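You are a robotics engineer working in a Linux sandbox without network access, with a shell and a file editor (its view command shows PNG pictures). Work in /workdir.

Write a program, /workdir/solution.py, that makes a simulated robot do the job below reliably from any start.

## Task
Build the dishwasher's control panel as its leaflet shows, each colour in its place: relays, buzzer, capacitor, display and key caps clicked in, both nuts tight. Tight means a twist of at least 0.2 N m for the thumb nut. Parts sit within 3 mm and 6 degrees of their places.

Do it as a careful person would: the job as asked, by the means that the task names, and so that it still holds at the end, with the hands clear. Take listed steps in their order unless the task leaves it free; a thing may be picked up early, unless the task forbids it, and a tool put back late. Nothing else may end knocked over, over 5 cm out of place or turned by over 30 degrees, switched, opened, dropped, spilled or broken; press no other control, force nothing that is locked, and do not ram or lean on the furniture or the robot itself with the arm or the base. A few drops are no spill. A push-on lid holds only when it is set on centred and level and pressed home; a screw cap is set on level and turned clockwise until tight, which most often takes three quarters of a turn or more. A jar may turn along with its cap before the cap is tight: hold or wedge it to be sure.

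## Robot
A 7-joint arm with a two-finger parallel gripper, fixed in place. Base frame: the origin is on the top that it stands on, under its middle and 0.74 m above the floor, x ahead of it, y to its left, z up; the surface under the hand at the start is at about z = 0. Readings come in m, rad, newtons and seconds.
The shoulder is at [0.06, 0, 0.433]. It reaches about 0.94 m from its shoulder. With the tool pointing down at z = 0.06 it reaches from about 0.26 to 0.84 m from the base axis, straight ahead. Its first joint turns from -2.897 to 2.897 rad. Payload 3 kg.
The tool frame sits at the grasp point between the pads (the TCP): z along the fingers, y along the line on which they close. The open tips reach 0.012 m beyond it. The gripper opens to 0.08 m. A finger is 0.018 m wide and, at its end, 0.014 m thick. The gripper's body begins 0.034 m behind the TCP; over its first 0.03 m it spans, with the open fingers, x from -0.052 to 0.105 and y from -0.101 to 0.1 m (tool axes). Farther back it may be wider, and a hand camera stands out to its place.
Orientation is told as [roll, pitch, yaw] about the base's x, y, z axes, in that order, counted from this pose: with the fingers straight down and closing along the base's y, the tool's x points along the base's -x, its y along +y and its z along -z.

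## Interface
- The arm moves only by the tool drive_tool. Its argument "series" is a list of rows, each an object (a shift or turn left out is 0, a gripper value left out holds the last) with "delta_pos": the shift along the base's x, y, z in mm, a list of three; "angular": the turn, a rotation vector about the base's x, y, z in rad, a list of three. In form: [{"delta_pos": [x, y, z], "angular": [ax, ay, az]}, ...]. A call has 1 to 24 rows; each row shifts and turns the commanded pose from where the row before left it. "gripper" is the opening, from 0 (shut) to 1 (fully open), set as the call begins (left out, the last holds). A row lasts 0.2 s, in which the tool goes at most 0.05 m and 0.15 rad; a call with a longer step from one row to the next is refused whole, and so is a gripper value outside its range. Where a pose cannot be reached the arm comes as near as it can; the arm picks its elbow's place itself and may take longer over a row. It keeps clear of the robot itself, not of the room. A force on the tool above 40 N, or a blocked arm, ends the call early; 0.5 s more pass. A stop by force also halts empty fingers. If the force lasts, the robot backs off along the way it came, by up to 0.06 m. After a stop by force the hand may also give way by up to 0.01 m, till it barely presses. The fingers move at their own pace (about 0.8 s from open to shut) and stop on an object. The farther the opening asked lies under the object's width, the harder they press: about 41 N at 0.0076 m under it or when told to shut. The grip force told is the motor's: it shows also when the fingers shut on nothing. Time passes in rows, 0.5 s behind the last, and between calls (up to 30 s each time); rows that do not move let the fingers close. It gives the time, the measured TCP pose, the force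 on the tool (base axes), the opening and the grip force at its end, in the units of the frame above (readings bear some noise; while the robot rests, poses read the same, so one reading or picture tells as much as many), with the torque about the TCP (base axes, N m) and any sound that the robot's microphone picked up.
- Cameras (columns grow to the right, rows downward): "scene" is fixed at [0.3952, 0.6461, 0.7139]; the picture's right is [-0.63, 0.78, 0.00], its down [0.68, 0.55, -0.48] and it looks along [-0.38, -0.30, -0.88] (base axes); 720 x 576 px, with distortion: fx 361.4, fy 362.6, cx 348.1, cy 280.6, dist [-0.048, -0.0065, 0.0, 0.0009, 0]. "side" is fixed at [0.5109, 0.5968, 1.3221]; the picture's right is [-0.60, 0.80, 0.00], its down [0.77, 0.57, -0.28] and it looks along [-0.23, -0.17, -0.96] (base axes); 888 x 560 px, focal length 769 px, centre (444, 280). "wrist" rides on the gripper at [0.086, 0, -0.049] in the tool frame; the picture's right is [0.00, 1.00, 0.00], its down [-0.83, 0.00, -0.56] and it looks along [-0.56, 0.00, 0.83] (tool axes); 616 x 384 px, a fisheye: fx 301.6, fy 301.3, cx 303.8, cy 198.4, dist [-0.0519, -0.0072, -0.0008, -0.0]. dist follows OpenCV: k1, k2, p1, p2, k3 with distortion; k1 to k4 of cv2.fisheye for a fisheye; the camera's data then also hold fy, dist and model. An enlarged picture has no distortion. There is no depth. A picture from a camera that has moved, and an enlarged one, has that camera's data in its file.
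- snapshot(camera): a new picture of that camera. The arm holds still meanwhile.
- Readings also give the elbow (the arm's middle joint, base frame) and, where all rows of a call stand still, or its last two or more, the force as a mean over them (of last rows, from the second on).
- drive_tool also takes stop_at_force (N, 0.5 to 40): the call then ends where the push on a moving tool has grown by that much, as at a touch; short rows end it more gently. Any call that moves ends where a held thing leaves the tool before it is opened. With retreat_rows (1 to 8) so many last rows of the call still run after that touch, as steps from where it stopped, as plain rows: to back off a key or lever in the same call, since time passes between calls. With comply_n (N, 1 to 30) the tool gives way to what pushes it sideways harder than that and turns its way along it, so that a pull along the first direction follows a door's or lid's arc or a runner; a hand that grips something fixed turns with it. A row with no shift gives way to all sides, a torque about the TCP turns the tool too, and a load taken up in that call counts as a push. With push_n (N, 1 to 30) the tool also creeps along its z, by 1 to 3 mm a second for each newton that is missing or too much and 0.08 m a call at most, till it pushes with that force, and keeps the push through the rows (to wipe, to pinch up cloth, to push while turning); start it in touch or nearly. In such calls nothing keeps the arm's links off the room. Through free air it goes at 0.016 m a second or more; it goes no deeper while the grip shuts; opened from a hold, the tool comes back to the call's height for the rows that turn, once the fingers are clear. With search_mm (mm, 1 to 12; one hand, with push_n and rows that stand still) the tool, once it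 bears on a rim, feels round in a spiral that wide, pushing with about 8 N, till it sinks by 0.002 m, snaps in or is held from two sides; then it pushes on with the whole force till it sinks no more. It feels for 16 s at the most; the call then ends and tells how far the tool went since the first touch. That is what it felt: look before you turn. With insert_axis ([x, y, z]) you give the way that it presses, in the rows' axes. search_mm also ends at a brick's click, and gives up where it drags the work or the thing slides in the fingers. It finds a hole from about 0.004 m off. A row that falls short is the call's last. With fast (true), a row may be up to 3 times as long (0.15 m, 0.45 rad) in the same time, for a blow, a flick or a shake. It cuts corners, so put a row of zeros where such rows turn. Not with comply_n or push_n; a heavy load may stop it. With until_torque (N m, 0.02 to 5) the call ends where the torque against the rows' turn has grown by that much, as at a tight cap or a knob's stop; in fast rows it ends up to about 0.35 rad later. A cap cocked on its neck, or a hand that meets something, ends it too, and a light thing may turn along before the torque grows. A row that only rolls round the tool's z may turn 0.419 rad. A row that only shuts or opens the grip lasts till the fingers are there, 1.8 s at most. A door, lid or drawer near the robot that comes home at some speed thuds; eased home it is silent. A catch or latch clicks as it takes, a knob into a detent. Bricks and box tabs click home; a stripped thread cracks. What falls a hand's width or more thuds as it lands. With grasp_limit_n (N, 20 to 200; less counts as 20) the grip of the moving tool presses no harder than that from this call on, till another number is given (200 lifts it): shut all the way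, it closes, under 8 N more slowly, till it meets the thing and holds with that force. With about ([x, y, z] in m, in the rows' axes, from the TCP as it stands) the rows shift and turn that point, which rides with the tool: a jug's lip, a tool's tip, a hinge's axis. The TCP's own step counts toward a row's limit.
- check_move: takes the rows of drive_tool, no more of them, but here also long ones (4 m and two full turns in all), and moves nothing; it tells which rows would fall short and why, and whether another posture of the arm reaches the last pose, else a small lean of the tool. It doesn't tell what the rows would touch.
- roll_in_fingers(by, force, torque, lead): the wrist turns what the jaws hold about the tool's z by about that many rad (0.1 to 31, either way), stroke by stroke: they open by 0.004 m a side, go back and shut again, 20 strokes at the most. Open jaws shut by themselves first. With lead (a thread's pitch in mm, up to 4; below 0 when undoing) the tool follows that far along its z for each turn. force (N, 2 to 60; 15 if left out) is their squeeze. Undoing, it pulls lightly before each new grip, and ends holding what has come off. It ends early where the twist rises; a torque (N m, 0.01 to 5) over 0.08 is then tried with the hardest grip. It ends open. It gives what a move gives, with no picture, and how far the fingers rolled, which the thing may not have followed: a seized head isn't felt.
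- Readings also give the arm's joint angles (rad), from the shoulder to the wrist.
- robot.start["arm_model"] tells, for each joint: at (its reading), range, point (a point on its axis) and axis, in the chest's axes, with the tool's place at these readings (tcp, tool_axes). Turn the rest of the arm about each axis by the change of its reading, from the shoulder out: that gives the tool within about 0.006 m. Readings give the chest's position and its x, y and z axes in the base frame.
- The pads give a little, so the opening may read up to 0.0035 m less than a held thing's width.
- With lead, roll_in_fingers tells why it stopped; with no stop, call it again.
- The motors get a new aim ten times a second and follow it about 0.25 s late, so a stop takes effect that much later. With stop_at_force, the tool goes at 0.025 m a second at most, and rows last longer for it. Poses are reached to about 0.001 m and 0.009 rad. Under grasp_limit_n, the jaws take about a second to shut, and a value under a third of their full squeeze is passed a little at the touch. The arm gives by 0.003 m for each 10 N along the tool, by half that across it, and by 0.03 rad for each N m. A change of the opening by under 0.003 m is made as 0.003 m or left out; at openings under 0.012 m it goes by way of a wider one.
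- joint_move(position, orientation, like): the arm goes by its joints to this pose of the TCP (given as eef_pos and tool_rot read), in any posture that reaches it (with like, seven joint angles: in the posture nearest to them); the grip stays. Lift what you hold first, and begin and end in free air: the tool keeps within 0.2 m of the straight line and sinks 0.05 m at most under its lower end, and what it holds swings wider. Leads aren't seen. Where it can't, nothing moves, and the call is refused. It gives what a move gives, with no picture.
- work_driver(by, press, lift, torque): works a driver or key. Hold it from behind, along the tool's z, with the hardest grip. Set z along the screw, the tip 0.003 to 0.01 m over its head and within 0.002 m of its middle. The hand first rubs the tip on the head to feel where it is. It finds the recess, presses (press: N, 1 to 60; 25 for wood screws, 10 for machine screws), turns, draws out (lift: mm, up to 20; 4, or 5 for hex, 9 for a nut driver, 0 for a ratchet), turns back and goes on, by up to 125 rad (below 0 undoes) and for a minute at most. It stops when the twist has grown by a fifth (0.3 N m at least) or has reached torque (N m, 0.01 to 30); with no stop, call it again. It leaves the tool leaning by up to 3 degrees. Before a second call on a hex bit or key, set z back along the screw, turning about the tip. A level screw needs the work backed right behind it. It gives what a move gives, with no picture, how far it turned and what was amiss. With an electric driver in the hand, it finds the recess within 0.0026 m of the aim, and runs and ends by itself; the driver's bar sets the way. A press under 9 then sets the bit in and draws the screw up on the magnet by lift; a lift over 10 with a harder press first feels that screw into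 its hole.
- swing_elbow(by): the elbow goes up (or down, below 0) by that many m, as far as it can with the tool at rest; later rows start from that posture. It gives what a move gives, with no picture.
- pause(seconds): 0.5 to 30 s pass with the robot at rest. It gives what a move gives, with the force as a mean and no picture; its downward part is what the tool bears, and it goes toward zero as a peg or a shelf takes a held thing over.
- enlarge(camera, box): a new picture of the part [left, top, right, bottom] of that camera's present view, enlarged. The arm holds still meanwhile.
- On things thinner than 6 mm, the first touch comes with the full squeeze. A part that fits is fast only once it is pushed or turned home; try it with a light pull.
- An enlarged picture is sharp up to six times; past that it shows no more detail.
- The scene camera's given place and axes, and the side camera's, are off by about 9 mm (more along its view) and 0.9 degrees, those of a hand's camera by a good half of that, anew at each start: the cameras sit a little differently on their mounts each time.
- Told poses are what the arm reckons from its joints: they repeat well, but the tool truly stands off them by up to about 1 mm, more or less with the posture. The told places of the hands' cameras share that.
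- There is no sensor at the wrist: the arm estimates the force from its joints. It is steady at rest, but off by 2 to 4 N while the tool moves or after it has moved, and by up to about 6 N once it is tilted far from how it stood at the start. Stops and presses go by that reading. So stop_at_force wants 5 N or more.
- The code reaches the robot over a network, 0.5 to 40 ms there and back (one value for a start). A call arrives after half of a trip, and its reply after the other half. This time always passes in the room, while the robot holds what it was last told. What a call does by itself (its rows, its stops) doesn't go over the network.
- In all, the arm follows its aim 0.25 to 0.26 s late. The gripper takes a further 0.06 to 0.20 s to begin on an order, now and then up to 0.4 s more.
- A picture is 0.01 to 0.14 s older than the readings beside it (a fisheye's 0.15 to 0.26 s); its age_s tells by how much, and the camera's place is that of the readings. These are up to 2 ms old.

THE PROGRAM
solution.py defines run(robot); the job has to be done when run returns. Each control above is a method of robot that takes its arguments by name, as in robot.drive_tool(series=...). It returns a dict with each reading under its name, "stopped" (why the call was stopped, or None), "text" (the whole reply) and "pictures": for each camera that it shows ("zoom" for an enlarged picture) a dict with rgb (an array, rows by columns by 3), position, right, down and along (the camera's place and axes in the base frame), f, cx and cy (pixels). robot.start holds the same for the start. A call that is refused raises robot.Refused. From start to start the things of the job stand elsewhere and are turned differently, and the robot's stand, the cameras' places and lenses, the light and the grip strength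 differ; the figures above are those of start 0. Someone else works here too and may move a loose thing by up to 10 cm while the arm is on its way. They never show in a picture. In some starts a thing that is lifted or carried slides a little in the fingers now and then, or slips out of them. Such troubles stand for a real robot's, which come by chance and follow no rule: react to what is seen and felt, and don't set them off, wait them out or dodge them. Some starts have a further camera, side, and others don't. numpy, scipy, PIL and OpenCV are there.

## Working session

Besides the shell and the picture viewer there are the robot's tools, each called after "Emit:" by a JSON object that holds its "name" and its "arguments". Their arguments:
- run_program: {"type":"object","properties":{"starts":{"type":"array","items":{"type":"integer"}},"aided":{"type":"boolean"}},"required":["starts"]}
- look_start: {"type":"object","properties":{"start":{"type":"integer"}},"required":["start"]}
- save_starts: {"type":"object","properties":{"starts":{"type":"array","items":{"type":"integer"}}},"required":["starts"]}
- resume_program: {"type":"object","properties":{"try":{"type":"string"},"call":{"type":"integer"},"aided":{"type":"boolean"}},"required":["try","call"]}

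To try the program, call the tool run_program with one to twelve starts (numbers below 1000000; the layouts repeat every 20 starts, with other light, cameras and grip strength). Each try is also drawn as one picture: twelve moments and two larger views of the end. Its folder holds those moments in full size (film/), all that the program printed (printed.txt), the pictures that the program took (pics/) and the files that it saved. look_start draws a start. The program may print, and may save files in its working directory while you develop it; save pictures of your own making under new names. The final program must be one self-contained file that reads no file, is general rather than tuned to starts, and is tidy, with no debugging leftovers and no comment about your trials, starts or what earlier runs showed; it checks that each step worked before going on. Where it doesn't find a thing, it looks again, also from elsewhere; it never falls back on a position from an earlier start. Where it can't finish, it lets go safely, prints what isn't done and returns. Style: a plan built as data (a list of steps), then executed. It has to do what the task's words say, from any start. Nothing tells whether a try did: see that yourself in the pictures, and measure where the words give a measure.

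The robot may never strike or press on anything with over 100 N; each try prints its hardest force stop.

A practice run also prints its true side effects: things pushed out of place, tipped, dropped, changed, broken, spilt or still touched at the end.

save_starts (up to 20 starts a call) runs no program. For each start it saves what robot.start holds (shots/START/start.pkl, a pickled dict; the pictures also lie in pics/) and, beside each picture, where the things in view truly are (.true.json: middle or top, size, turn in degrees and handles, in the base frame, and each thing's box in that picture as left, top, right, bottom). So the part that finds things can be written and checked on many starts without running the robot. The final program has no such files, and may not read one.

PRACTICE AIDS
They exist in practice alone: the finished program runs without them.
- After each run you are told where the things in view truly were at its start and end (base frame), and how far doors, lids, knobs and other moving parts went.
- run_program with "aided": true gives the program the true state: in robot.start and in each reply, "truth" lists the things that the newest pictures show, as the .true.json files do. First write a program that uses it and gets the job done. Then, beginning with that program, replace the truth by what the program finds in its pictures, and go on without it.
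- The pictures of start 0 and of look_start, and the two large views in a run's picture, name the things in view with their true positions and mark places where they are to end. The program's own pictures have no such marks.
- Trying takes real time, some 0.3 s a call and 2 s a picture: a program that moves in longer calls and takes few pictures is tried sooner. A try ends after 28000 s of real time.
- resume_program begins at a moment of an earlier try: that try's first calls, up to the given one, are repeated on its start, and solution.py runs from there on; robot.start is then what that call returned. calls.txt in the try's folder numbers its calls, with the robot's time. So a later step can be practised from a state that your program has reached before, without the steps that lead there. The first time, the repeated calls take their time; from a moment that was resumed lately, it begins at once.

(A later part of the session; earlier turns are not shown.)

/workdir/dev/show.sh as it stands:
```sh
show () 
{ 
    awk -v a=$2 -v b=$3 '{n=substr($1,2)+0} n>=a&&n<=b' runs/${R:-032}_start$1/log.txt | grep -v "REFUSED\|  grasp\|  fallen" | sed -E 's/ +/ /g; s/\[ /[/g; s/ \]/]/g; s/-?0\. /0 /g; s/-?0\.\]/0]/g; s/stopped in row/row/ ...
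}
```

```bash
cd /workdir; cat src/j_eyes.py src/f_things.py
```

```text
# ---------------------------------------------------------------- moving about and looking

EMPTY_GAP = 8 * MM
SEARCH_SPOTS = [(-0.38, 0.15), (-0.38, -0.1), (-0.12, -0.12), (0.12, -0.12), (0.38, -0.05), (0.38, 0.22), (0.12, 0.14),
                (-0.12, 0.14)]


class Worker:
    """Moves the hand through the room and keeps the scene up to date."""

    def __init__(self, robot, parts):
        self.arm = Arm(robot)
        self.scene = Scene(parts)
        self.planner = Planner(self.scene, self.arm)
        self.correction = np.eye(4)
        self.held = self.grasp = self.width = self.lie = None
        self.way_out = None
        height, width = robot.start['pictures']['wrist']['rgb'].shape[:2]
        self.zoom = [(width - height) // 2 + 6, 13, (width + height) // 2 - 8, height - 1]
        self.lens = inverse(self.arm.pose) @ camera_pose(robot.start['pictures']['wrist'])

    def body(self):
        load = self.held.kind.shape.boxes.at(inverse(self.grasp)) if self.held else NOTHING
        return hand(self.arm.gap) + load

    def check_grip(self):
        """Keeps track of the held part, which may have turned in the fingers or left them."""
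        part, gone = self.held, 'left the tool' in self.arm.stopped
        if not part:
            return
        if not gone and self.arm.gap < self.width - 0.0025:
            stopped = self.arm.stopped
            self.arm.jaws(0)
            self.arm.stopped, self.width, gone = stopped, self.arm.gap, self.arm.gap < EMPTY_GAP
            self.grasp = squared(part.kind, self.grasp, self.arm.gap)
            note('turned in hand', part.name, self.arm.gap)
        part.pose = self.arm.pose @ inverse(self.grasp)
        if gone:
            self.held, part.tumbled = None, True
            part.lose()
            raise Trouble(f'the {part.name} slipped out of the fingers')

    def travel(self, q):
        stops = route(self.arm.q, q, self.body(), self.scene.obstacles(self.held))
        try:
            if stops is None:
                raise Blocked('there is no free way')
            for stop in stops:
                for _ in range(30):
                    pieces = int(abs((stop - self.arm.q) * JOINT_WEIGHTS ** 0.5).max() / 0.9) + 1
                    there = self.arm.swing(self.arm.q + (stop - self.arm.q) / pieces) and pieces == 1
                    self.check_grip()
                    if there or self.arm.stopped:
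                        break
                if self.arm.stopped or norm(between(self.arm.pose, tool_pose(stop))[0]) > 0.005:
                    raise Blocked('the arm was held up on its way')
        except Blocked:
            self.planner.barred.append(tool_pose(q))
            raise

    def slide(self, goal, step=0.01, **options):
        whole_way = self.arm.slide(goal, step, **options)
        self.check_grip()
        return whole_way

    def screens(self, view, *without):
        """The view, with all that may hide things in it but the small loose parts and the ones named."""
        small = [part for part in self.scene.loose() if part.kind.small and part is not self.held]
        view.screens = hand(view.gap)[:9].at(view.tool) + self.scene.obstacles(*small, *without)
        return view

    def picture(self, wide=False):
        self.arm.call('pause', seconds=0.5)
        self.check_grip()
        if wide:
            picture = self.arm.call('snapshot', camera='wrist')['pictures']['wrist']
        else:
            picture = self.arm.call('enlarge', camera='wrist', box=self.zoom)['pictures']['zoom']
        return self.screens(View(picture, self.arm.pose, self.arm.gap, self.correction))

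    def look_at(self, target, distance, side=0.0, lean=0.1, wide=False):
        """A picture of the target from about this side and lean of the line of sight, or None."""
        obstacles, options = self.scene.obstacles(self.held), []
        for more_side, more_lean, share in itertools.product((0, 0.5, -0.5, 1, -1), (0, -0.2, -0.4, -0.65, 0.2), (1, 1.25)):
            yaw = np.arctan2(*outward(target)[1::-1]) + side + more_side
            camera = (shift(*target) @ turn(Z, yaw) @ turn(Y, -lean - more_lean) @ DOWN @ turn(Z, np.pi / 2)
                      @ shift(z=-distance * share))
            options.append((abs(more_side) + 1.5 * abs(more_lean) + share, camera))
        for _, camera in sorted(options, key=lambda option: option[0]):
            tool = camera @ inverse(self.lens)
            if (self.body().clearance(tool[None], obstacles + TABLE)[0] > 0.02
                    and not STAND.hide(target[None], camera[:3, 3], -0.012)[0]):
                found = best_posture([tool], obstacles, self.arm.q)
                if found and found[0] < 3:
                    try:
                        self.travel(found[1][0])
                    except Blocked:
                        continue
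                    return self.picture(wide)
        return None

    def look_round(self, target, spread, lean):
        views = [self.look_at(target, 0.27, *way) for way in ((0, -0.2), (-spread, lean), (spread, lean))]
        return [view for view in views if view]

    def find_housing(self):
        start = np.arctan2(*outward(self.arm.pose[:3, 3])[1::-1])
        for swing in (0, 0.6, -0.6, 1.2, -1.2):
            tool = shift(SHOULDER[X]) @ turn(Z, wrap(start + swing)) @ shift(0.33, 0, 0.42) @ turn(Y, 0.5) @ DOWN
            found = best_posture([tool], STAND, self.arm.q)
            if not found:
                continue
            self.travel(found[1][0])
            view = self.picture(wide=True)
            top = TopView(view, view.eye * [1, 1, 0], 0.65, 0.004)
            dark = (top.shades[..., 0] - 0.8 * top.shades[..., 2] < -0.6) & top.seen
            for score, pose in find_slabs(top, dark, (0.305, 0.125), 1):
                if score > 0.55:
                    self.scene.panel = pose if pose[:3, Y] @ pose[:3, 3] > 0 else pose @ turn(Z, np.pi)
                    return view
        raise Trouble('the housing was not found')

    def survey(self):
        """Finds the housing, trues the camera on it, and finds the leaflet and the parts."""
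        scene = self.scene
        scene.panel = scene.leaflet = None
        scan = self.find_housing()
        overviews = [self.look_at(carry(scene.panel, np.array([[x, 0.05, 0]]))[0], 0.42) for x in (-0.33, 0, 0.33)]
        overviews = [view for view in overviews if view]
        views = overviews + self.look_round(scene.panel[:3, 3] + 0.02 * UP, 1.5, 0.15)
        for view in views:
            view.screens = hand(view.gap)[:9].at(view.tool) + STAND
        for _ in range(2):
            scene.panel, self.correction, share = calibrate(views, scene.panel, self.correction)
        if share < 0.75:
            raise Trouble('the housing was not seen clearly')
        scan.correct(self.correction)
        leaflet, match = fit(LEAFLET, overviews, scene.panel @ LEAFLET_PLACE, [0.02, 0.02, 0, 0, 0, 0.01], 0.04, scene.panel)
        scene.leaflet = leaflet if match > 0.5 else None
        scene.table_shade = np.median([TopView(view, view.focus(), 0.2, 0.004).table for view in overviews], 0)
        for part in scene.parts:
            if not part.kind.small:
                self.find_large(part, views + [scan])
        self.find_small(overviews, 0.33)
        for x, y in SEARCH_SPOTS:
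            if all(part.pose is not None for part in scene.parts):
                break
            self.search(carry(scene.panel, np.array([[x, y, 0]]))[0], 0.36)

    def top_view(self, view, centre, half, cell, *without):
        self.screens(view, *without).screens += HOUSING_BULK.at(self.scene.panel)
        return TopView(view, centre, half, cell, self.scene.table_shade)

    def find_large(self, part, views):
        best, tried = 0.25, []
        for view in views:
            top = self.top_view(view, view.focus(), 0.5, 0.004, part)
            for _, slab in find_slabs(top, top.member(part.colour), 2 * part.kind.shape.boxes.halves[0, :2], 2):
                if all(norm(slab - other).max() > 0.03 for other in tried):
                    tried.append(slab)
                    for guess in (slab, slab @ turn(Z, np.pi)):
                        seeing = [self.screens(other, part) for other in views]
                        pose, match = fit(part.kind.shape, seeing, guess, [0.012, 0.012, 0, 0, 0, 0.05], 0.02)
                        if part.tumbled:
                            pose, match = propped(part.kind.shape, seeing, pose, match)
                        if match > best:
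                            best, part.pose = match, pose
            if best > 0.3:
                break

    def find_small(self, views, half, centre=None):
        """Gives each loose small part the pose of the best sighting that fits it; tells which were seen."""
        parts = [part for part in self.scene.loose() if part.kind.small and part is not self.held and not part.aloft()]
        found = []
        for view in views:
            top = self.top_view(view, view.focus() if centre is None else centre, half, CELL)
            for colour in sorted({part.colour for part in parts}):
                alike = [part for part in parts if part.colour == colour]
                found += [(*sighting, colour, view) for sighting in top.sightings(colour, alike)]
        taken, seen = [], []
        for score, kind, pose, colour, view in sorted(found, key=lambda f: -f[0]):
            if any(norm(pose[:2, 3] - place) < 0.02 for place in taken):
                continue
            taken.append(pose[:2, 3])
            away = lambda part: 0.06 if part.pose is None else norm(part.pose[:2, 3] - pose[:2, 3])
            alike = [part for part in parts if (part.kind, part.colour) == (kind, colour) and part not in seen]
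            part = min(alike, key=away, default=None)
            if part and score > (0.58 if away(part) < 0.015 else 0.64 if part.pose is None else 0.76):
                if away(part) > 0.004 or abs(part.pose[Z, :3] @ pose[Z, :3]) < 0.9: note('sight', part.name, score, pose[:3, 3] * 1000, pose[Z, :3], view=view if len(views) == 1 else None, shapes=[(kind.shape, pose)])
                if kind is not NUT:
                    pose, part.sureness = right_way_up(kind, pose, view, part.pose, part.sureness * (away(part) < 0.015))
                part.pose = pose
                part.score = score
                seen.append(part)
        return seen

    def search(self, place, distance, side=0.0):
        view = self.look_at(place, distance, side, 0.3)
        if view:
            for part in self.scene.loose():
                if part.pose is None and not part.kind.small:
                    self.find_large(part, [view, self.picture(wide=True)])
            self.find_small([view], 0.7 * distance)

    def search_ledges(self, part, place, least_score):
        spots = self.scene.ledges(place)
        if part.kind.small and len(spots):
            views = self.look_round(spots[:200].mean(0), *self.planner.chance.uniform((0.9, 0.3), (1.7, 0.5)))
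            score, pose = fallen_pose(part, views, spots, self.scene.panel @ part.seat, self.scene.table_shade)
            dump_fallen(part, views, spots, pose)
            if score > least_score:
                part.pose = pose if part.kind is NUT else right_way_up(part.kind, pose, views[0], None, 0)[0]

    def locate(self, part):
        """Looks for a part where it was last seen, on the things there, all over the table and on the panel."""
        panel = self.scene.panel
        place = panel[:3, 3] if part.last_place is None else part.last_place
        spots = carry(panel, np.array([(x, y, 0) for x, y in SEARCH_SPOTS]))
        looks = [(self.search, place, 0.24 if part.kind.small else 0.36), (self.search_ledges, part, place, 0.72),
                 (self.search, place, 0.3, 1.3), *((self.search, spot, 0.36) for spot in spots[np.argsort(norm(spots - place))]),
                 (self.search_ledges, part, panel[:3, 3], 0.6), (self.search_ledges, part, place, 0.45)]
        for look, *arguments in looks:
            if part.pose is None:
                look(*arguments)
        if part.pose is None:
            raise Trouble(f'the {part.name} was not found')


# ---------------------------------------------------------------- the things (mm, in the panel's axes)

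STUDS = ((-118, -4), (118, 18))
STUD_TOP = 63.5
KEYS = [(-22 + 30 * k, -22) for k in range(5)]
RELAYS = [(-94 + 30 * k, 21) for k in range(3)]


def block(x, y, length, width, z0, z1):
    return x - length / 2, x + length / 2, y - width / 2, y + width / 2, z0, z1


HOUSING = Drawing(
    Boxes.spanning(block(0, 0, 300, 120, 0, 5.8), *(block(0, s * 48.5, 270, 3, 0, 24) for s in (-1, 1)),
                   *(block(s * 133.5, 0, 3, 100, 0, 24) for s in (-1, 1)),
                   *(block(0, s * 36, 200, 6, 0, 18) for s in (-1, 1)), *(block(*s, 8, 8, 0, STUD_TOP) for s in STUDS)),
    np.vstack([frame(0, 0, 300, 120, 5.8, 8), frame(0, 0, 270, 100, 24, 8), frame(0, 0, 264, 94, 24, 8),
               *(frame(0, s * 36, 200, 6, 18, 10) for s in (-1, 1)),
               *(ring(*s, 3, STUD_TOP, 16) for s in STUDS), *(ring(*s, 8, 18, 16) for s in STUDS)]))
HOUSING_BULK = HOUSING.boxes + Boxes.spanning(block(0, 0, 270, 100, 0, 24))
BOARD_DRAWING = Drawing(
    Boxes.spanning(block(0, 0, 256, 88, 0, 2.5), block(4, 17, 26, 28, 0, 23.7), block(-64, 21, 85, 33, 0, 7.5),
                   block(-72, -22, 55, 27, 0, 8.6), block(46, 21, 27, 27, 0, 7.5), block(83, 21, 19, 19, 0, 9.6),
                   *(block(*key, 14, 12, 0, 14.5) for key in KEYS)),
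    np.vstack([frame(0, 0, 256, 88, 2.5, 8), frame(4, 17, 26, 28, 23.7), *(ring(*s, 4.7, 2.5) for s in STUDS),
               *(frame(*key, 14, 12, 14.5) for key in KEYS), ring(46, 21, 11.3, 7.5), ring(46, 21, 13.85, 7.5),
               ring(83, 21, 7.3, 9.6), ring(83, 21, 9.85, 9.6),
               *(frame(*relay, 20.8 + w, 28.8 + w, 7.5) for relay in RELAYS for w in (0, 4)),
               *(frame(-72, -22, 50.8 + w, 22.8 + w, 8.6) for w in (0, 4))]))
FASCIA_DRAWING = Drawing(
    Boxes.spanning(block(0, 0, 270, 100, 0, 27), block(0, 16, 80, 14, 0, 41)),
    np.vstack([frame(0, 0, 270, 99.6, 27, 8), frame(0, 0, 270, 99.6, 0, 12), frame(0, 15.6, 78.8, 14.2, 41),
               frame(-72, -22.4, 48, 19.2, 27), *(frame(*key, 21.2, 15.6, 27, 4) for key in KEYS),
               *(ring(*s, 4.5, 27) for s in STUDS)]))


def rounded_box(size, edge):
    half = np.array(size) / 2
    tips = np.vstack([np.eye(3), (1 - np.eye(3)) * 0.5 ** 0.5, np.full((1, 3), 3 ** -0.5)])
    hull = (CORNERS[:, None] * (half - edge + edge * tips)).reshape(-1, 3)
    return Solid(Boxes(np.eye(4)[None], half[None] * MM), hull * MM)


def turned(*profile):
    """A solid of revolution from (radius, z) pairs."""
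    half = abs(np.array(profile)).max(0)[[0, 0, 1]]
    return Solid(Boxes(np.eye(4)[None], half[None] * MM), np.vstack([ring(0, 0, r, z, 32)[:, :3] for r, z in profile]))


def grid(xs, ys, z):
    return np.array([(x, y, z) for x in xs for y in ys]) * MM


def upright(pose):
    return abs(pose[Z, Z]) > 0.9


@dataclass(eq=False)
class Kind:
    """A kind of part.

    spins is the number of turns about z at which it fits its seat, ups its axes that may point up when
    it lies, the usual one first, grip the box that the pads may hold, and mark the brighter and the
    darker points that tell how it lies.
    """
    shape: object
    spins: int
    ups: tuple = (Z,)
    grip: Boxes = None
    mark: tuple = None

    def __post_init__(self):
        self.round = self.spins > 2
        self.small = isinstance(self.shape, Solid)
        self.grip = self.grip or self.shape.boxes
        self.points = self.shape.hull if self.small else self.shape.boxes.corners().reshape(-1, 3)
        self.held_points = self.points if self.small else self.grip.corners()[0]
        lies = {X: turn(Y, np.pi / 2), Y: turn(X, np.pi / 2), Z: np.eye(4)}
        self.rests = [self.grounded(lies[up]) for up in self.ups]

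    def grounded(self, pose):
        """The pose raised or lowered till the part touches the table."""
        return shift(z=-carry(pose, self.points)[..., Z].min(-1)) @ pose

    def lookalikes(self, pose):
        """The pose, and the one that is rolled onto the next long side or, for a nut, turned over."""
        along = int(np.argmax(self.shape.boxes.halves[0]))
        if self is NUT:
            return [pose, pose @ turn(X, np.pi)]
        if self.round or abs(pose[Z, along]) > 0.5:
            return [pose]
        rolled = pose @ turn(along, np.pi / 2)
        return [pose, shift(z=(self.grounded(rolled) - self.grounded(pose))[Z, 3]) @ rolled]


def dot(inner, outer, z):
    return ring(0, 0, inner, z, 12)[:, :3], ring(0, 0, outer, z, 12)[:, :3]


def core(z0, z1):
    return Boxes.spanning(block(0, 0, 6, 6, z0, z1))


BOARD = Kind(BOARD_DRAWING, 1, grip=Boxes.spanning(block(4, 17, 26, 28, 2.5, 23.7)))
FASCIA = Kind(FASCIA_DRAWING, 1, grip=Boxes.spanning(block(0, 16, 80, 15, 27, 41)))
RELAY = Kind(rounded_box((20, 28, 21), 1), 2, (Z, X, Y))
KEY_CAP = Kind(rounded_box((20, 16, 28), 1.5), 2, (Y, X, Z))
DISPLAY = Kind(rounded_box((50, 22, 24), 0.3), 1, (Z, Y, X),
               mark=(grid(np.arange(2, 6), (-5.6, 0, 5.6), 12), grid(np.arange(2, 6), (-8.6, 8.6), 12)))
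BUZZER = Kind(turned((11, 7.5), (10.5, 8), (11, -7.5), (10.5, -8)), 24, (Z, Y), core(-8, 8), dot(0.7, 6, 8))
CAPACITOR = Kind(turned((5.5, 10.5), (7, 9), (7, -9), (5.5, -10.5)), 24, (Y, Z), core(-9, 9), dot(2.5, 6.4, 10.3))
NUT = Kind(turned((13.3, 7.5), (13.3, -0.5), (8, -7.5)), 24, (Z, Y), core(-0.5, 7.5))

LEAFLET_SLOPE = turn(X, 54 * DEG)
LEAFLET = Drawing(Boxes.spanning((-210, 210, 0, 327, -150, 0)).at(LEAFLET_SLOPE),
                  frame(0, 163.5, 420, 327, 0, 8) @ np.kron(np.eye(2), LEAFLET_SLOPE[:3, :3].T))
LEAFLET_PLACE = shift(0, 0.234)
WALLS = Boxes.spanning((-1500, 1500, 410, 900, 0, 1500), (-1200, -565, -900, 900, 0, 1500))
OTHER_WORK = Boxes.spanning((580, 1500, -400, 900, 0, 150), (525, 580, -120, 60, 0, 25))
```

```bash
cd /workdir; . dev/show.sh; for s in 63 53; do echo == $s; grep -n "purple" runs/033_start$s/log.txt | grep -v "sight" | sed -E 's/ +/ /g' | cut -c1-170 | tail -60; done
```

```text
== 63
402:c1194 lower purple key cap 0.008 stopped in row 5: th [ 0.4 0.5 16.6]mm [-0.1 -0.3 -0.2]deg [-0.9 0.7 1.7]
403:c1194 TROUBLE the purple key cap does not go into its place 1655s
407:c1204 #92 in hand purple key cap 0.9902 [-0. 0.7 -0.5]mm [-0. -0. 0.]deg
408:c1205 set down purple key cap [-0.4 -0.1 -0. ]mm [-0.2 0. -0.2]deg 0
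409:c1212 #93 refit purple key cap 0.997 [ 0.6 0.4 -0.5]mm [-0. 0. 0.6]deg
410:c1216 grip purple key cap 0.0152 0.016 [-0.3 0.4 0.7]mm [ 0.1 -0.1 -0. ]deg
414:c1225 #94 in hand purple key cap 0.9816 [ 0. -0.1 -0.2]mm [ 0. -0. -0.]deg
415:c1227 lower purple key cap 0.008 stopped in row 13: t [ 0. -0.5 16.3]mm [ 0.1 -0. -0.1]deg [-1.8 2. -0.7]
417:c1229 lower purple key cap 0.008 stopped in row 3: th [ 1.4 1.5 16.4]mm [-0.7 0.6 -0.3]deg [-0.2 1.9 -0.7]
419:c1233 lower purple key cap 0.008 stopped in row 4: th [ 0.7 1. 16.2]mm [-0.6 0.6 -0.3]deg [-0.5 2.1 -0.5]
420:c1233 TROUBLE the purple key cap does not go into its place 1711s
424:c1242 #95 in hand purple key cap 0.8892 [ 0.8 0.5 -0.6]mm [ 0. -0. 0.]deg
425:c1243 set down purple key cap [ 0.1 0.1 -0.4]mm [-0.1 -0.3 -0.2]deg 0
426:c1250 #96 refit purple key cap 1 [-0.1 0.8 -0.5]mm [-0. 0. 0.5]deg
427:c1254 grip purple key cap 0.0152 0.016 [-0.1 -0.3 0.5]mm [ 0. 0.2 -0.1]deg
432:c1263 #97 in hand purple key cap 0.8107 [ 1.6 0.3 -0.9]mm [ 0.1 -0. 0. ]deg
433:c1265 lower purple key cap 0.008 stopped in row 13: t [ 0.1 0.2 16.2]mm [ 0.2 -0.1 0.2]deg [-1. 0.6 0.6]
435:c1269 lower purple key cap 0.008 stopped in row 5: th [ 0.6 0.6 16.2]mm [ 0. -0.2 0. ]deg [-2. 0.1 0. ]
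437:c1273 lower purple key cap 0.008 stopped in row 4: th [ 0.7 0.2 16.5]mm [-0.2 -0.2 -0. ]deg [-1. 1.6 -0.2]
438:c1273 TROUBLE the purple key cap does not go into its place 1773s
442:c1282 #98 in hand purple key cap 0.985 [-0.1 0.6 -0.8]mm [ 0. -0. 0.]deg
443:c1283 set down purple key cap [-0. -0. 0.]mm [-0.1 -0. 0.1]deg 0
444:c1291 #99 refit purple key cap 0.9877 [-0.1 0.9 0. ]mm [ 0. -0. 0.3]deg
445:c1295 grip purple key cap 0.0152 0.016 [-0.1 -0.1 0.5]mm [ 0. -0.3 0.1]deg
449:c1304 #100 in hand purple key cap 0.8806 [-1. -0.3 -0.2]mm [ 0. -0. -0.]deg
450:c1306 lower purple key cap 0.008 stopped in row 12: t [-0.4 -0.4 17.2]mm [-0.1 0.1 -0.1]deg [-0.4 0.1 0.8]
452:c1310 lower purple key cap 0.008 stopped in row 5: th [ 0. -0.2 17.1]mm [-0.1 0.1 -0.1]deg [-1.4 0.4 -0.1]
454:c1314 lower purple key cap 0.008 stopped in row 5: th [ 0.6 -0.9 17.1]mm [-0.1 0.1 -0. ]deg [-1.6 -0.4 0.3]
455:c1314 TROUBLE the purple key cap does not go into its place 1847s
459:c1323 #101 in hand purple key cap 0.9718 [ 0. -0.5 0.6]mm [ 0. 0. -0.]deg
460:c1324 set down purple key cap [-0.4 -0.3 -0.5]mm [-0.1 0.1 0. ]deg 0
461:c1331 #102 refit purple key cap 0.971 [ 0.8 -0.1 -0.1]mm [ 0. -0. 0.5]deg
462:c1335 grip purple key cap 0.0152 0.016 [-0.1 0.7 0. ]mm [ 0. -0.1 0.2]deg
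466:c1344 #103 in hand purple key cap 0.8753 [-1.3 -0.4 0.2]mm [ 0. -0. -0.]deg
467:c1346 lower purple key cap 0.008 stopped in row 13: t [-0. 0.1 17.5]mm [ 0.4 -0. -0.3]deg [0.2 0.6 0. ]
469:c1348 lower purple key cap 0.008 [-1.5 0.9 7. ]mm [-0.1 -0.3 -0.2]deg [ 0.1 1.2 -1.4]
472:c1361 clicked purple key cap False [('purple key cap', [0.108, -0.204, 0.047], 45.0, 180)]
473:c1361 TROUBLE the purple key cap does not click in this way round 1905s
474:c1371 grip purple key cap 0.0149 0.016 [-0.3 0.2 0.1]mm [0. 0. 0.1]deg
478:c1379 #104 in hand purple key cap 0.8492 [0. 1.2 0.3]mm [-0.1 0. 0. ]deg
479:c1380 set down purple key cap [ 0.1 -0.5 -0.9]mm [0.2 0.1 0.3]deg 32
480:c1390 #105 refit purple key cap 1.014 [-0.7 1.6 -0.4]mm [-0. 0. -1.4]deg
481:c1394 grip purple key cap 0.0152 0.016 [-0.4 0.2 0.4]mm [-0.2 0.1 0.1]deg
485:c1401 #106 in hand purple key cap 0.8933 [ 1.4 -0.2 -0.7]mm [ 0. 0. -0.]deg
486:c1402 set down purple key cap [ 0.5 -0.1 -1.3]mm [ 0.1 -0.1 0.2]deg 13
487:c1412 #107 refit purple key cap 0.9802 [-0.1 2.3 -0.2]mm [-0. -0. 0.9]deg
488:c1416 grip purple key cap 0.0152 0.016 [0.2 0.4 0.5]mm [ 0.1 -0.2 -0.1]deg
493:c1424 #108 in hand purple key cap 0.9325 [ 0. 0. -0.]mm [ 0. 0. -0.]deg
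494:c1426 lower purple key cap 0.008 stopped in row 13: t [ 0.3 0.4 16.5]mm [ 0. -0.1 0. ]deg [ 0.9 0.3 -0.7]
496:c1430 lower purple key cap 0.008 stopped in row 5: th [-0.3 -0.4 16.6]mm [-0.2 0.2 -0.1]deg [-0.6 0.4 0.6]
498:c1434 lower purple key cap 0.008 stopped in row 4: th [-0.2 -0.7 16.5]mm [ 0.1 -0.1 -0.1]deg [-1. 0.9 0.5]
499:c1434 TROUBLE the purple key cap does not go into its place 1996s
503:c1442 #109 in hand purple key cap 0.9798 [-0. -0.4 -0.3]mm [-0. -0. -0.]deg
504:c1443 set down purple key cap [ 0.2 0.2 -0.3]mm [-0.1 -0.2 0.1]deg 0
505:c1450 #110 refit purple key cap 0.9683 [ 0.1 0. -0.3]mm [-0. -0. 0.3]deg
506:c1454 grip purple key cap 0.0152 0.016 [ 0.1 -0. 1. ]mm [0.1 0. 0.1]deg
510:c1461 #111 in hand purple key cap 0.8779 [-0.1 0. -0.8]mm [-0. -0. -0.]deg
511:c1463 lower purple key cap 0.008 stopped in row 13: t [-0.5 0.7 15.5]mm [ 0.1 0.1 -0.2]deg [0.1 1.2 0.6]
513:c1465 lower purple key cap 0.008 [-1.6 1. 5. ]mm [-0.4 0.4 -0.2]deg [ 0.5 3.3 -6. ]
515:c1468 clicked purple key cap True [('purple key cap', [0.108, -0.204, 0.047], -135.0, 0)]
== 53
344:c1022 #67 refit purple key cap 1.007 [-0.6 -1.2 -0.5]mm [-0. 0. 1.]deg
345:c1026 grip purple key cap 0.019 0.02 [ 0.2 -0. -0.1]mm [ 0.1 0.1 -0.1]deg
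349:c1033 #68 in hand purple key cap 0.7973 [1. 0.1 0.2]mm [ 0. -0. -0.]deg
350:c1034 set down purple key cap [-0. -0.3 -1. ]mm [ 0.1 -0. -0.1]deg 13
351:c1043 #69 refit purple key cap 0.996 [-1.8 -3. -0.4]mm [-0. 0. 0.8]deg
352:c1047 grip purple key cap 0.0153 0.016 [-0.2 0.2 -0.1]mm [-0.1 -0.1 -0.1]deg
356:c1055 #70 in hand purple key cap 0.9517 [-0. -0.1 -0.2]mm [-0. -0. 0.]deg
357:c1057 lower purple key cap 0.008 stopped in row 13: t [ 0.3 -0.4 16.9]mm [ 0.1 0. -0. ]deg [-1.3 0.6 0.7]
359:c1061 lower purple key cap 0.008 stopped in row 5: th [ 0.3 -0.5 16.7]mm [ 0.1 0. -0. ]deg [-0.8 0.1 1.4]
361:c1065 lower purple key cap 0.008 stopped in row 5: th [ 0.7 -0.7 16.7]mm [-0. -0.1 -0. ]deg [-2.1 0.1 0.7]
362:c1065 TROUBLE the purple key cap does not go into its place 1681s
367:c1074 #71 in hand purple key cap 0.9904 [0. 0.8 0.3]mm [-0. 0. 0.]deg
368:c1075 set down purple key cap stopped in row 18: t [ 0.2 -0.2 -0.4]mm [ 0. 0. -0.1]deg 0
369:c1082 #72 refit purple key cap 0.9908 [ 0.1 0.6 -0.5]mm [ 0. 0. -0.]deg
370:c1086 grip purple key cap 0.0153 0.016 [ 0.3 0.2 -0.2]mm [-0.1 -0.1 -0.1]deg
374:c1093 #73 in hand purple key cap 0.9503 [ 0.1 -0. -0.1]mm [ 0. -0. -0.]deg
375:c1095 lower purple key cap 0.008 stopped in row 14: t [-1.2 0.5 14.8]mm [ 0. 0.2 -0.1]deg [-1.1 1.1 0.6]
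377:c1099 lower purple key cap 0.008 stopped in row 4: th [-0.1 -0.4 16.6]mm [ 0.2 -0.2 -0.1]deg [-0.3 1.4 2.2]
379:c1103 lower purple key cap 0.008 stopped in row 4: th [ 0.2 -0.2 16.5]mm [-0.1 -0.1 -0. ]deg [-1.4 0.3 0.2]
380:c1103 TROUBLE the purple key cap does not go into its place 1742s
384:c1111 #74 in hand purple key cap 0.9929 [ 0. 0.5 -0.1]mm [-0. -0. 0.]deg
385:c1112 set down purple key cap [-0.2 -0.3 -0.5]mm [-0.1 0. -0.1]deg 0
386:c1119 #75 refit purple key cap 0.9917 [ 0.7 0.3 -0.4]mm [0. 0. 0.1]deg
387:c1123 grip purple key cap 0.015 0.016 [-0.2 0.2 0.2]mm [-0.2 -0.1 -0. ]deg
392:c1132 #76 in hand purple key cap 0.8775 [-0.1 -0.2 -0.8]mm [ 0. -0. -0.]deg
393:c1134 lower purple key cap 0.008 stopped in row 13: t [ 0. 0.2 17.4]mm [ 0.1 -0.2 0. ]deg [-2.2 0.7 -0.1]
395:c1138 lower purple key cap 0.008 stopped in row 5: th [ 0.8 0.2 16.8]mm [ 0.1 -0.2 0. ]deg [-1.3 -0.7 0.8]
397:c1142 lower purple key cap 0.008 stopped in row 5: th [ 0.7 -0.1 16.8]mm [ 0.1 -0.1 0. ]deg [-1.3 0.6 -0.4]
398:c1142 TROUBLE the purple key cap does not go into its place 1808s
403:c1151 #77 in hand purple key cap 0.9263 [0.1 0.5 0.6]mm [0. 0. 0.]deg
404:c1152 set down purple key cap stopped in row 18: t [-0.2 0.2 -0.6]mm [ 0.1 -0.2 -0.2]deg 0
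405:c1159 #78 refit purple key cap 1.002 [ 0.2 1.2 -0.6]mm [0. 0. 0.1]deg
406:c1163 grip purple key cap 0.015 0.016 [-0.1 -0.1 0.3]mm [ 0.2 0.1 -0.1]deg
410:c1170 #79 in hand purple key cap 0.892 [ 1.2 -0.1 -0.8]mm [ 0. -0. -0.]deg
411:c1172 lower purple key cap 0.008 [-1.6 0.4 8.3]mm [ 0.1 0.1 -0. ]deg [-5.2 0.1 2.9]
414:c1184 clicked purple key cap True [('purple key cap', [0.107, -0.203, 0.047], 47.0, 0)]
```

```bash
cd /workdir; cat dev/t31.py; cat src/a_geom.py | sed -n 1,151p
```

```text
exec(open('/workdir/solution.py').read())
import sys,glob,pickle,re
np.set_printoptions(precision=1,suppress=True,linewidth=200)
def load(r,n):
    d=pickle.load(open(f'{r}/n{n:03d}.pkl','rb')); v=View(d['picture'],d['tool'],d['gap'],d['correction']); v.screens=Boxes(*d['screens']); return d,v
if __name__=='__main__':
  for r in sys.argv[2:]:
    panel,_=pickle.load(open(r+'/scene.pkl','rb')); L=[l for l in open(r+'/log.txt') if '  grasp' not in l]
    for i,l in enumerate(L):
        m=re.match(r'c\d+ #(\d+) in hand (.*?) [\d.]+ ',l)
        if not m or 'lower' not in L[i+1] or not re.search(sys.argv[1],m.group(2)): continue
        d,v=load(r,int(m.group(1))); name=m.group(2); step=[s for s in PLAN if s[1]==name][0]; kind=step[2]
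        base,z=(FASCIA,.024) if kind in (KEY_CAP,NUT) else (BOARD,.018)
        v.screens=hand(v.gap)[:9].at(v.tool)+STAND+kind.shape.boxes.at(d['poses'][0])
        if base is FASCIA:
            v.screens+=sum((s[2].shape.boxes.at(panel@s[4]) for s in PLAN[8:PLAN.index(step)]),NOTHING)
        else: v.screens+=sum((s[2].shape.boxes.at(panel@s[4]) for s in PLAN[1:PLAN.index(step)]),NOTHING)
        p0=panel@shift(z=z); seat=panel@step[4]
        out=''
        for zp in (0.0003,):
            p,mt=fit(base.shape,[v],p0,[.0015,.0015,zp,0,0,.005],.003,seat)
            out+=f' {mt:.2f} {between(seat,p@inverse(p0)@seat)[0]*1000} {between(p0,p)[1][2]/DEG:.1f}'
        j=i+1; ev=''
        while 'down' not in L[j] and 'TROUBLE' not in L[j] and ('lower' in L[j] or 'feel' in L[j]):
            ev+=('F' if 'feel' in L[j] else 's' if 'stopped' in L[j] else '.'); last=L[j] if 'lower' in L[j] else last; j+=1
        e=re.search(r'\[[^\]]*\]mm',L[j] if 'down' in L[j] else last).group(0)
        print(r[-2:],m.group(1),name[:12].ljust(12),out,ev,'FAIL' if 'TROUBLE' in L[j] else '',re.sub(' +',' ',e))
"""Builds the dishwasher's control panel with the hand camera as the only eye.

The job is the list PLAN. Each step finds its part, plans grips and arm postures against a box
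model of the table, does the work by feel and checks the result before the next step begins.
"""
import itertools
import operator
from dataclasses import dataclass

import cv2
import numpy as np
from scipy.ndimage import (binary_closing, binary_dilation, binary_fill_holes, binary_opening, find_objects,
                           gaussian_filter, label)
from scipy.spatial.transform import Rotation

MM = 0.001
DEG = np.pi / 180
X, Y, Z = 0, 1, 2
UP = np.array([0.0, 0.0, 1.0])


class Trouble(Exception):
    """An attempt went wrong in a way that another attempt may get round."""


class Blocked(Trouble):
    """The arm does not get to a pose."""


# ---------------------------------------------------------------- poses and boxes

def shift(x=0.0, y=0.0, z=0.0):
    x, y, z = np.broadcast_arrays(x, y, z)
    pose = np.zeros(x.shape + (4, 4)) + np.eye(4)
    pose[..., 0, 3], pose[..., 1, 3], pose[..., 2, 3] = x, y, z
    return pose


def turn(axis, angle):
    pose = np.zeros(np.shape(angle) + (4, 4)) + np.eye(4)
    i, j = (axis + 1) % 3, (axis + 2) % 3
    pose[..., i, i] = pose[..., j, j] = np.cos(angle)
    pose[..., j, i], pose[..., i, j] = np.sin(angle), -np.sin(angle)
    return pose


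def nudge(six):
    """The pose made of a shift and a rotation vector."""
    pose = np.eye(4)
    pose[:3, 3], pose[:3, :3] = six[:3], cv2.Rodrigues(np.array(six[3:], float))[0]
    return pose


def between(a, b):
    """Shift and rotation vector, in base axes, that lead from pose a to pose b."""
    return b[:3, 3] - a[:3, 3], Rotation.from_matrix(b[:3, :3] @ a[:3, :3].T).as_rotvec()


def blend(a, b, shares):
    step, spin = between(a, b)
    poses = shift(*(a[:3, 3] + np.outer(shares, step)).T)
    poses[:, :3, :3] = Rotation.from_rotvec(np.outer(shares, spin)).as_matrix() @ a[:3, :3]
    return poses


def carry(pose, points):
    return points @ np.swapaxes(pose[..., :3, :3], -1, -2) + pose[..., None, :3, 3]


def heading(pose, axis=X):
    return np.arctan2(pose[..., 1, axis], pose[..., 0, axis])


def wrap(angle, period=2 * np.pi):
    return (angle + period / 2) % period - period / 2


def norm(vectors):
    return np.linalg.norm(vectors, axis=-1)


inverse = np.linalg.inv
first = operator.itemgetter(0)
DOWN = turn(Y, np.pi)
CORNERS = np.array(list(itertools.product((-1.0, 1.0), repeat=3)))


@dataclass
class Boxes:
    poses: np.ndarray
    halves: np.ndarray

    @staticmethod
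    def spanning(*spans):
        """Boxes from (x0, x1, y0, y1, z0, z1) in mm."""
        spans = np.reshape(spans, (-1, 3, 2)) * MM
        return Boxes(shift(*spans.mean(2).T), abs(spans[..., 1] - spans[..., 0]) / 2)

    def __add__(self, other):
        return Boxes(np.concatenate([self.poses, other.poses]), np.concatenate([self.halves, other.halves]))

    def __getitem__(self, which):
        return Boxes(self.poses[which], self.halves[which])

    def at(self, pose):
        return Boxes(pose @ self.poses, self.halves)

    def grown(self, margin):
        return Boxes(self.poses, self.halves + margin)

    def corners(self):
        return carry(self.poses, CORNERS * self.halves[:, None])

    def distance(self, points):
        """Signed distance from each point to each box."""
        x, y, z = (abs(points @ axis.T - (axis * self.poses[:, :3, 3]).sum(1)) - half
                   for axis, half in zip(np.moveaxis(self.poses[:, :3, :3], 2, 0), self.halves.T))
        outside = np.sqrt(sum(np.maximum(v, 0) ** 2 for v in (x, y, z)))
        return outside + np.minimum(np.maximum(np.maximum(x, y), z), 0)

    def hide(self, points, eye, skin=0.6 * MM):
        """Which of the points cannot be seen from the eye."""
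        rotations = self.poses[:, :3, :3]
        start = np.einsum('nbi,bij->nbj', points[:, None] - self.poses[:, :3, 3], rotations)
        way = np.einsum('ni,bij->nbj', eye - points, rotations) + 1e-12
        low, high = (skin - self.halves - start) / way, (self.halves - skin - start) / way
        enter, leave = np.minimum(low, high).max(2), np.maximum(low, high).min(2)
        return ((leave > enter) & (leave > 0) & (enter < 1)).any(1)

    def clearance(self, poses, others, enough=0.03):
        """For each pose of these boxes the least gap to the others, by separating axes."""
        placed = poses[:, None] @ self.poses
        gaps = np.full(len(poses), enough)
        near = others.distance(placed[..., :3, 3]) < norm(self.halves)[:, None] + enough
        n, a, b = np.nonzero(near)
        back = np.swapaxes(placed[n, a, :3, :3], 1, 2)
        r = back @ others.poses[b, :3, :3]
        t = np.einsum('nij,nj->ni', back, others.poses[b, :3, 3] - placed[n, a, :3, 3])
        ha, hb, s = self.halves[a], others.halves[b], abs(r)
        u, v = [1, 2, 0], [2, 0, 1]
        edges = (abs(t[:, v, None] * r[:, u] - t[:, u, None] * r[:, v]) - ha[:, u, None] * s[:, v]
                 - ha[:, v, None] * s[:, u] - hb[:, None, u] * s[:, :, v] - hb[:, None, v] * s[:, :, u])
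        length = np.sqrt(np.maximum(1 - r ** 2, 1e-6))
        gap = np.max([(abs(t) - ha - np.einsum('nij,nj->ni', s, hb)).max(1),
                      (abs(np.einsum('ni,nij->nj', t, r)) - hb - np.einsum('ni,nij->nj', ha, s)).max(1),
                      np.where(length > 0.01, edges / length, -1).max((1, 2))], 0)
        np.minimum.at(gaps, n, gap)
        return gaps


NOTHING = Boxes.spanning()
```

```bash
cd /workdir; export OMP_NUM_THREADS=1 OPENBLAS_NUM_THREADS=1; python3 dev/t31.py cap runs/033_start63 runs/033_start53 runs/033_start58 runs/033_start42 runs/033_start61; . dev/show.sh; R=033 show 63 1225 1234; R=033 show 63 1344 1350
```

```text
63 34 capacitor     0.66 [-2.1  0.2  0.2] -0.1 sFsF  [-3.2 -1.9 2.1]mm
63 55 red key cap   0.69 [ 0.1 -0.4 -0.9] 0.1 sF.  [-1.7 1.5 6.2]mm
63 60 white key ca  0.74 [ 0.1 -0.1 -0.9] 0.0 sF.  [-1.2 1.2 7.2]mm
63 66 white key ca  0.76 [ 0.1 -0.3 -0.8] 0.1 sF.  [-1.7 1.8 6.5]mm
63 77 white key ca  0.77 [-0.  -0.  -0.8] 0.1 sF.  [-1.1 0.9 6.5]mm
63 81 yellow key c  0.55 [ 0.1  0.1 -0.6] -0.1 .  [-0.7 0.2 7.9]mm
63 85 purple key c  0.55 [ 0.5  0.7 -0. ] -0.4 sFsFs FAIL [-0.3 0.1 16.8]mm
63 88 purple key c  0.66 [-0.3 -0.3 -0.7] 0.0 sFsFs FAIL [ 0.6 -1.8 16.4]mm
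63 91 purple key c  0.53 [ 0.3  0.7 -0.1] -0.5 sFsFs FAIL [ 0.4 0.5 16.6]mm
63 94 purple key c  0.65 [-0.4 -0.  -0.7] 0.1 sFsFs FAIL [ 0.7 1. 16.2]mm
63 97 purple key c  0.50 [ 0.3  0.4 -0.2] -0.4 sFsFs FAIL [ 0.7 0.2 16.5]mm
63 100 purple key c  0.66 [-0.2 -0.1 -0.6] 0.0 sFsFs FAIL [ 0.6 -0.9 17.1]mm
63 103 purple key c  0.65 [-0.4 -0.3 -0.6] 0.0 sF.  [-1.5 0.9 7. ]mm
63 108 purple key c  0.53 [-0.2  1.  -0.1] -0.4 sFsFs FAIL [-0.2 -0.7 16.5]mm
63 111 purple key c  0.70 [-1.2  0.2 -0.6] 0.0 sF.  [-1.6 1. 5. ]mm
63 115 green key ca  0.64 [-1.3  0.3 -0.6] 0.1 sF.  [-0.8 2.3 7.2]mm
63 120 green key ca  0.70 [-0.6 -0.3 -0.4] 0.1 .  [-0.2 0.8 7.6]mm
53 18 capacitor     0.71 [-1.   0.   0.2] -0.1 sF.  [-1. -1.5 1.9]mm
53 34 red key cap   0.69 [-0.1  0.4 -0.8] 0.0 sF.  [-1.3 0.8 7. ]mm
53 40 red key cap   0.67 [-0.1  0.2 -0.7] 0.0 sF.  [-1.8 1.7 7.2]mm
53 47 white key ca  0.71 [-0.5  0.4 -0.8] -0.1 sF.  [-2.3 2. 7.3]mm
53 52 white key ca  0.71 [-0.2  0.4 -0.8] -0.1 sF.  [-3.2 3. 6.7]mm
53 61 white key ca  0.73 [-0.4  0.3 -0.6] -0.1 sF.  [-2.1 1.8 6.9]mm
53 66 yellow key c  0.77 [-0.4  0.5 -0.7] -0.2 sF.  [-2.6 1.6 7.2]mm
53 70 purple key c  0.68 [-0.6  0.7 -0.7] -0.1 sFsFs FAIL [ 0.7 -0.7 16.7]mm
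53 73 purple key c  0.62 [ 0.   1.4 -0.2] -0.4 sFsFs FAIL [ 0.2 -0.2 16.5]mm
53 76 purple key c  0.67 [-0.5  0.9 -0.6] -0.1 sFsFs FAIL [ 0.7 -0.1 16.8]mm
53 79 purple key c  0.60 [-0.1  1.3 -0.4] -0.4 .  [-1.6 0.4 8.3]mm
53 84 green key ca  0.69 [-0.1  1.3 -0.4] -0.5 sF.  [-3.2 -0.6 6.7]mm
53 90 green key ca  0.66 [-0.8  0.6 -0.5] -0.1 sF.  [-1.7 1.7 6.6]mm
58 26 capacitor     0.77 [ 0.2 -0.5  0.3] 0.2 .F  [0.8 0.3 2.4]mm
58 45 red key cap   0.74 [ 0.4 -0.1 -0.8] -0.1 sF.  [-1.9 0.9 7. ]mm
58 50 red key cap   0.74 [ 0.4 -0.3 -0.6] -0.1 sF.  [-1.6 1.2 6.9]mm
58 57 white key ca  0.84 [ 0.  -0.2 -0.8] -0.2 sF.  [-1.3 -0. 6.7]mm
58 62 yellow key c  0.83 [-0.3 -0.1 -0.7] -0.2 sF.  [-1.3 1.2 7. ]mm
58 71 yellow key c  0.83 [-0.1 -0.2 -0.7] -0.2 sF.  [-1.4 1.2 6.6]mm
58 76 purple key c  0.67 [ 0.4 -0.2 -0.5] 0.0 sFsFs FAIL [-0.4 0.1 17.3]mm
58 86 purple key c  0.61 [-0.  -0.2 -0. ] -0.4 sFsFs FAIL [-0.1 -0.4 15.8]mm
58 89 purple key c  0.62 [-0.1 -0.3  0.1] -0.5 sFsFs FAIL [ 0.9 -0. 17.3]mm
58 92 purple key c  0.66 [ 0.6 -0.3 -0.6] 0.1 .  [0.1 0.4 8.1]mm
58 97 green key ca  0.63 [ 0.4 -0.  -0.7] 0.0 .  [0.1 0.9 7.9]mm
42 25 capacitor     0.62 [ 1.  -1.3  0.4] 0.1 .F  [-1.6 1. 2.5]mm
42 42 red key cap   0.51 [ 0.9 -0.4 -0.4] 0.1 sF.  [-1.2 -0.3 6.6]mm
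42 47 red key cap   0.55 [-0.7  0.4 -0.1] 0.1 sF.  [-0.2 -1.9 6.5]mm
42 51 white key ca  0.51 [-0.7  0.3  0.1] 0.2 sF.  [-1.3 -1. 6.7]mm
42 56 white key ca  0.50 [-0.5  0.5  0. ] 0.2 sF.  [-0.3 -1.6 7. ]mm
42 60 yellow key c  0.65 [ 0.7 -0.3 -0.5] 0.2 sF.  [-0.7 0.4 9.3]mm
42 65 yellow key c  0.67 [ 0.9 -0.2 -0.5] 0.2 .  [-0.5 -0. 9.4]mm
42 73 purple key c  0.64 [-0.2  0.   0. ] -0.2 sFsFs FAIL [ 0.1 0.3 15.8]mm
42 76 purple key c  0.71 [ 0.9 -0.5 -0.3] 0.1 sFsFs FAIL [ 0.3 -0.4 16.3]mm
42 84 purple key c  0.53 [ 0.2 -1.1 -0.5] -0.0 sF.  [-0. -1.5 6.9]mm
42 92 purple key c  0.54 [ 0.2 -1.3 -0.3] -0.1 .  [ 0. -0.5 7.4]mm
42 103 green key ca  0.64 [ 1.  -0.8 -0.5] 0.3 .  [-0.3 -0.2 8.8]mm
61 19 capacitor     0.77 [-0.1  1.   0.4] -0.1 .F  [-0.1 -0.2 0.8]mm
61 37 red key cap   0.72 [-1.5 -0.1 -0.4] 0.1 sF.  [-2.8 1. 6.7]mm
61 43 red key cap   0.72 [-1.3 -0.2 -0.6] 0.1 sF.  [-2.2 1.6 6.7]mm
61 47 white key ca  0.70 [-1.4 -0.1 -0.4] 0.0 sF.  [-2.8 2.3 7. ]mm
61 52 yellow key c  0.70 [-1.3 -0.  -0.3] -0.0 sFsF.  [-2.5 2.2 6.7]mm
61 57 yellow key c  0.71 [-1.3 -0.3 -0.5] -0.1 sF.  [-2.1 1.5 6.9]mm
61 61 purple key c  0.62 [-1.7  0.7 -0.2] 0.1 sFsFs FAIL [ 0.6 -0.6 16.2]mm
61 64 purple key c  0.64 [-0.2  0.4  0.1] -0.3 sFsFs FAIL [ 0.3 -0. 16.1]mm
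61 67 purple key c  0.66 [-0.1  0.6  0. ] -0.3 sFsF.  [-1.4 -0.2 7.3]mm
61 71 green key ca  0.73 [-1.6  0.8 -0.1] 0.2 sF.  [-0.4 1.1 6.7]mm
c1225 #94 in hand purple key cap 0.9816 [0 -0.1 -0.2]mm [0 0 0]deg
c1227 lower purple key cap 0.008 row 13: t [0 -0.5 16.3]mm [0.1 0 -0.1]deg [-1.8 2. -0.7]
c1228 feel it sank and bears again, or is held from t [-1.8 1.5 6.6]
c1229 lower purple key cap 0.008 row 3: th [1.4 1.5 16.4]mm [-0.7 0.6 -0.3]deg [-0.2 1.9 -0.7]
c1230 feel [-0.5 0.9 -0.6]
c1233 lower purple key cap 0.008 row 4: th [0.7 1. 16.2]mm [-0.6 0.6 -0.3]deg [-0.5 2.1 -0.5]
c1233 TROUBLE the purple key cap does not go into its place 1711s
c1344 #103 in hand purple key cap 0.8753 [-1.3 -0.4 0.2]mm [0 0 0]deg
c1346 lower purple key cap 0.008 row 13: t [0 0.1 17.5]mm [0.4 0 -0.3]deg [0.2 0.6 0]
c1347 feel it sank and bears again, or is held from t [-1.6 0.7 4.7]
c1348 lower purple key cap 0.008 [-1.5 0.9 7.]mm [-0.1 -0.3 -0.2]deg [0.1 1.2 -1.4]
c1348 down [-1.5 0.9 7.]mm [-0.1 -0.3 -0.2]deg False
```

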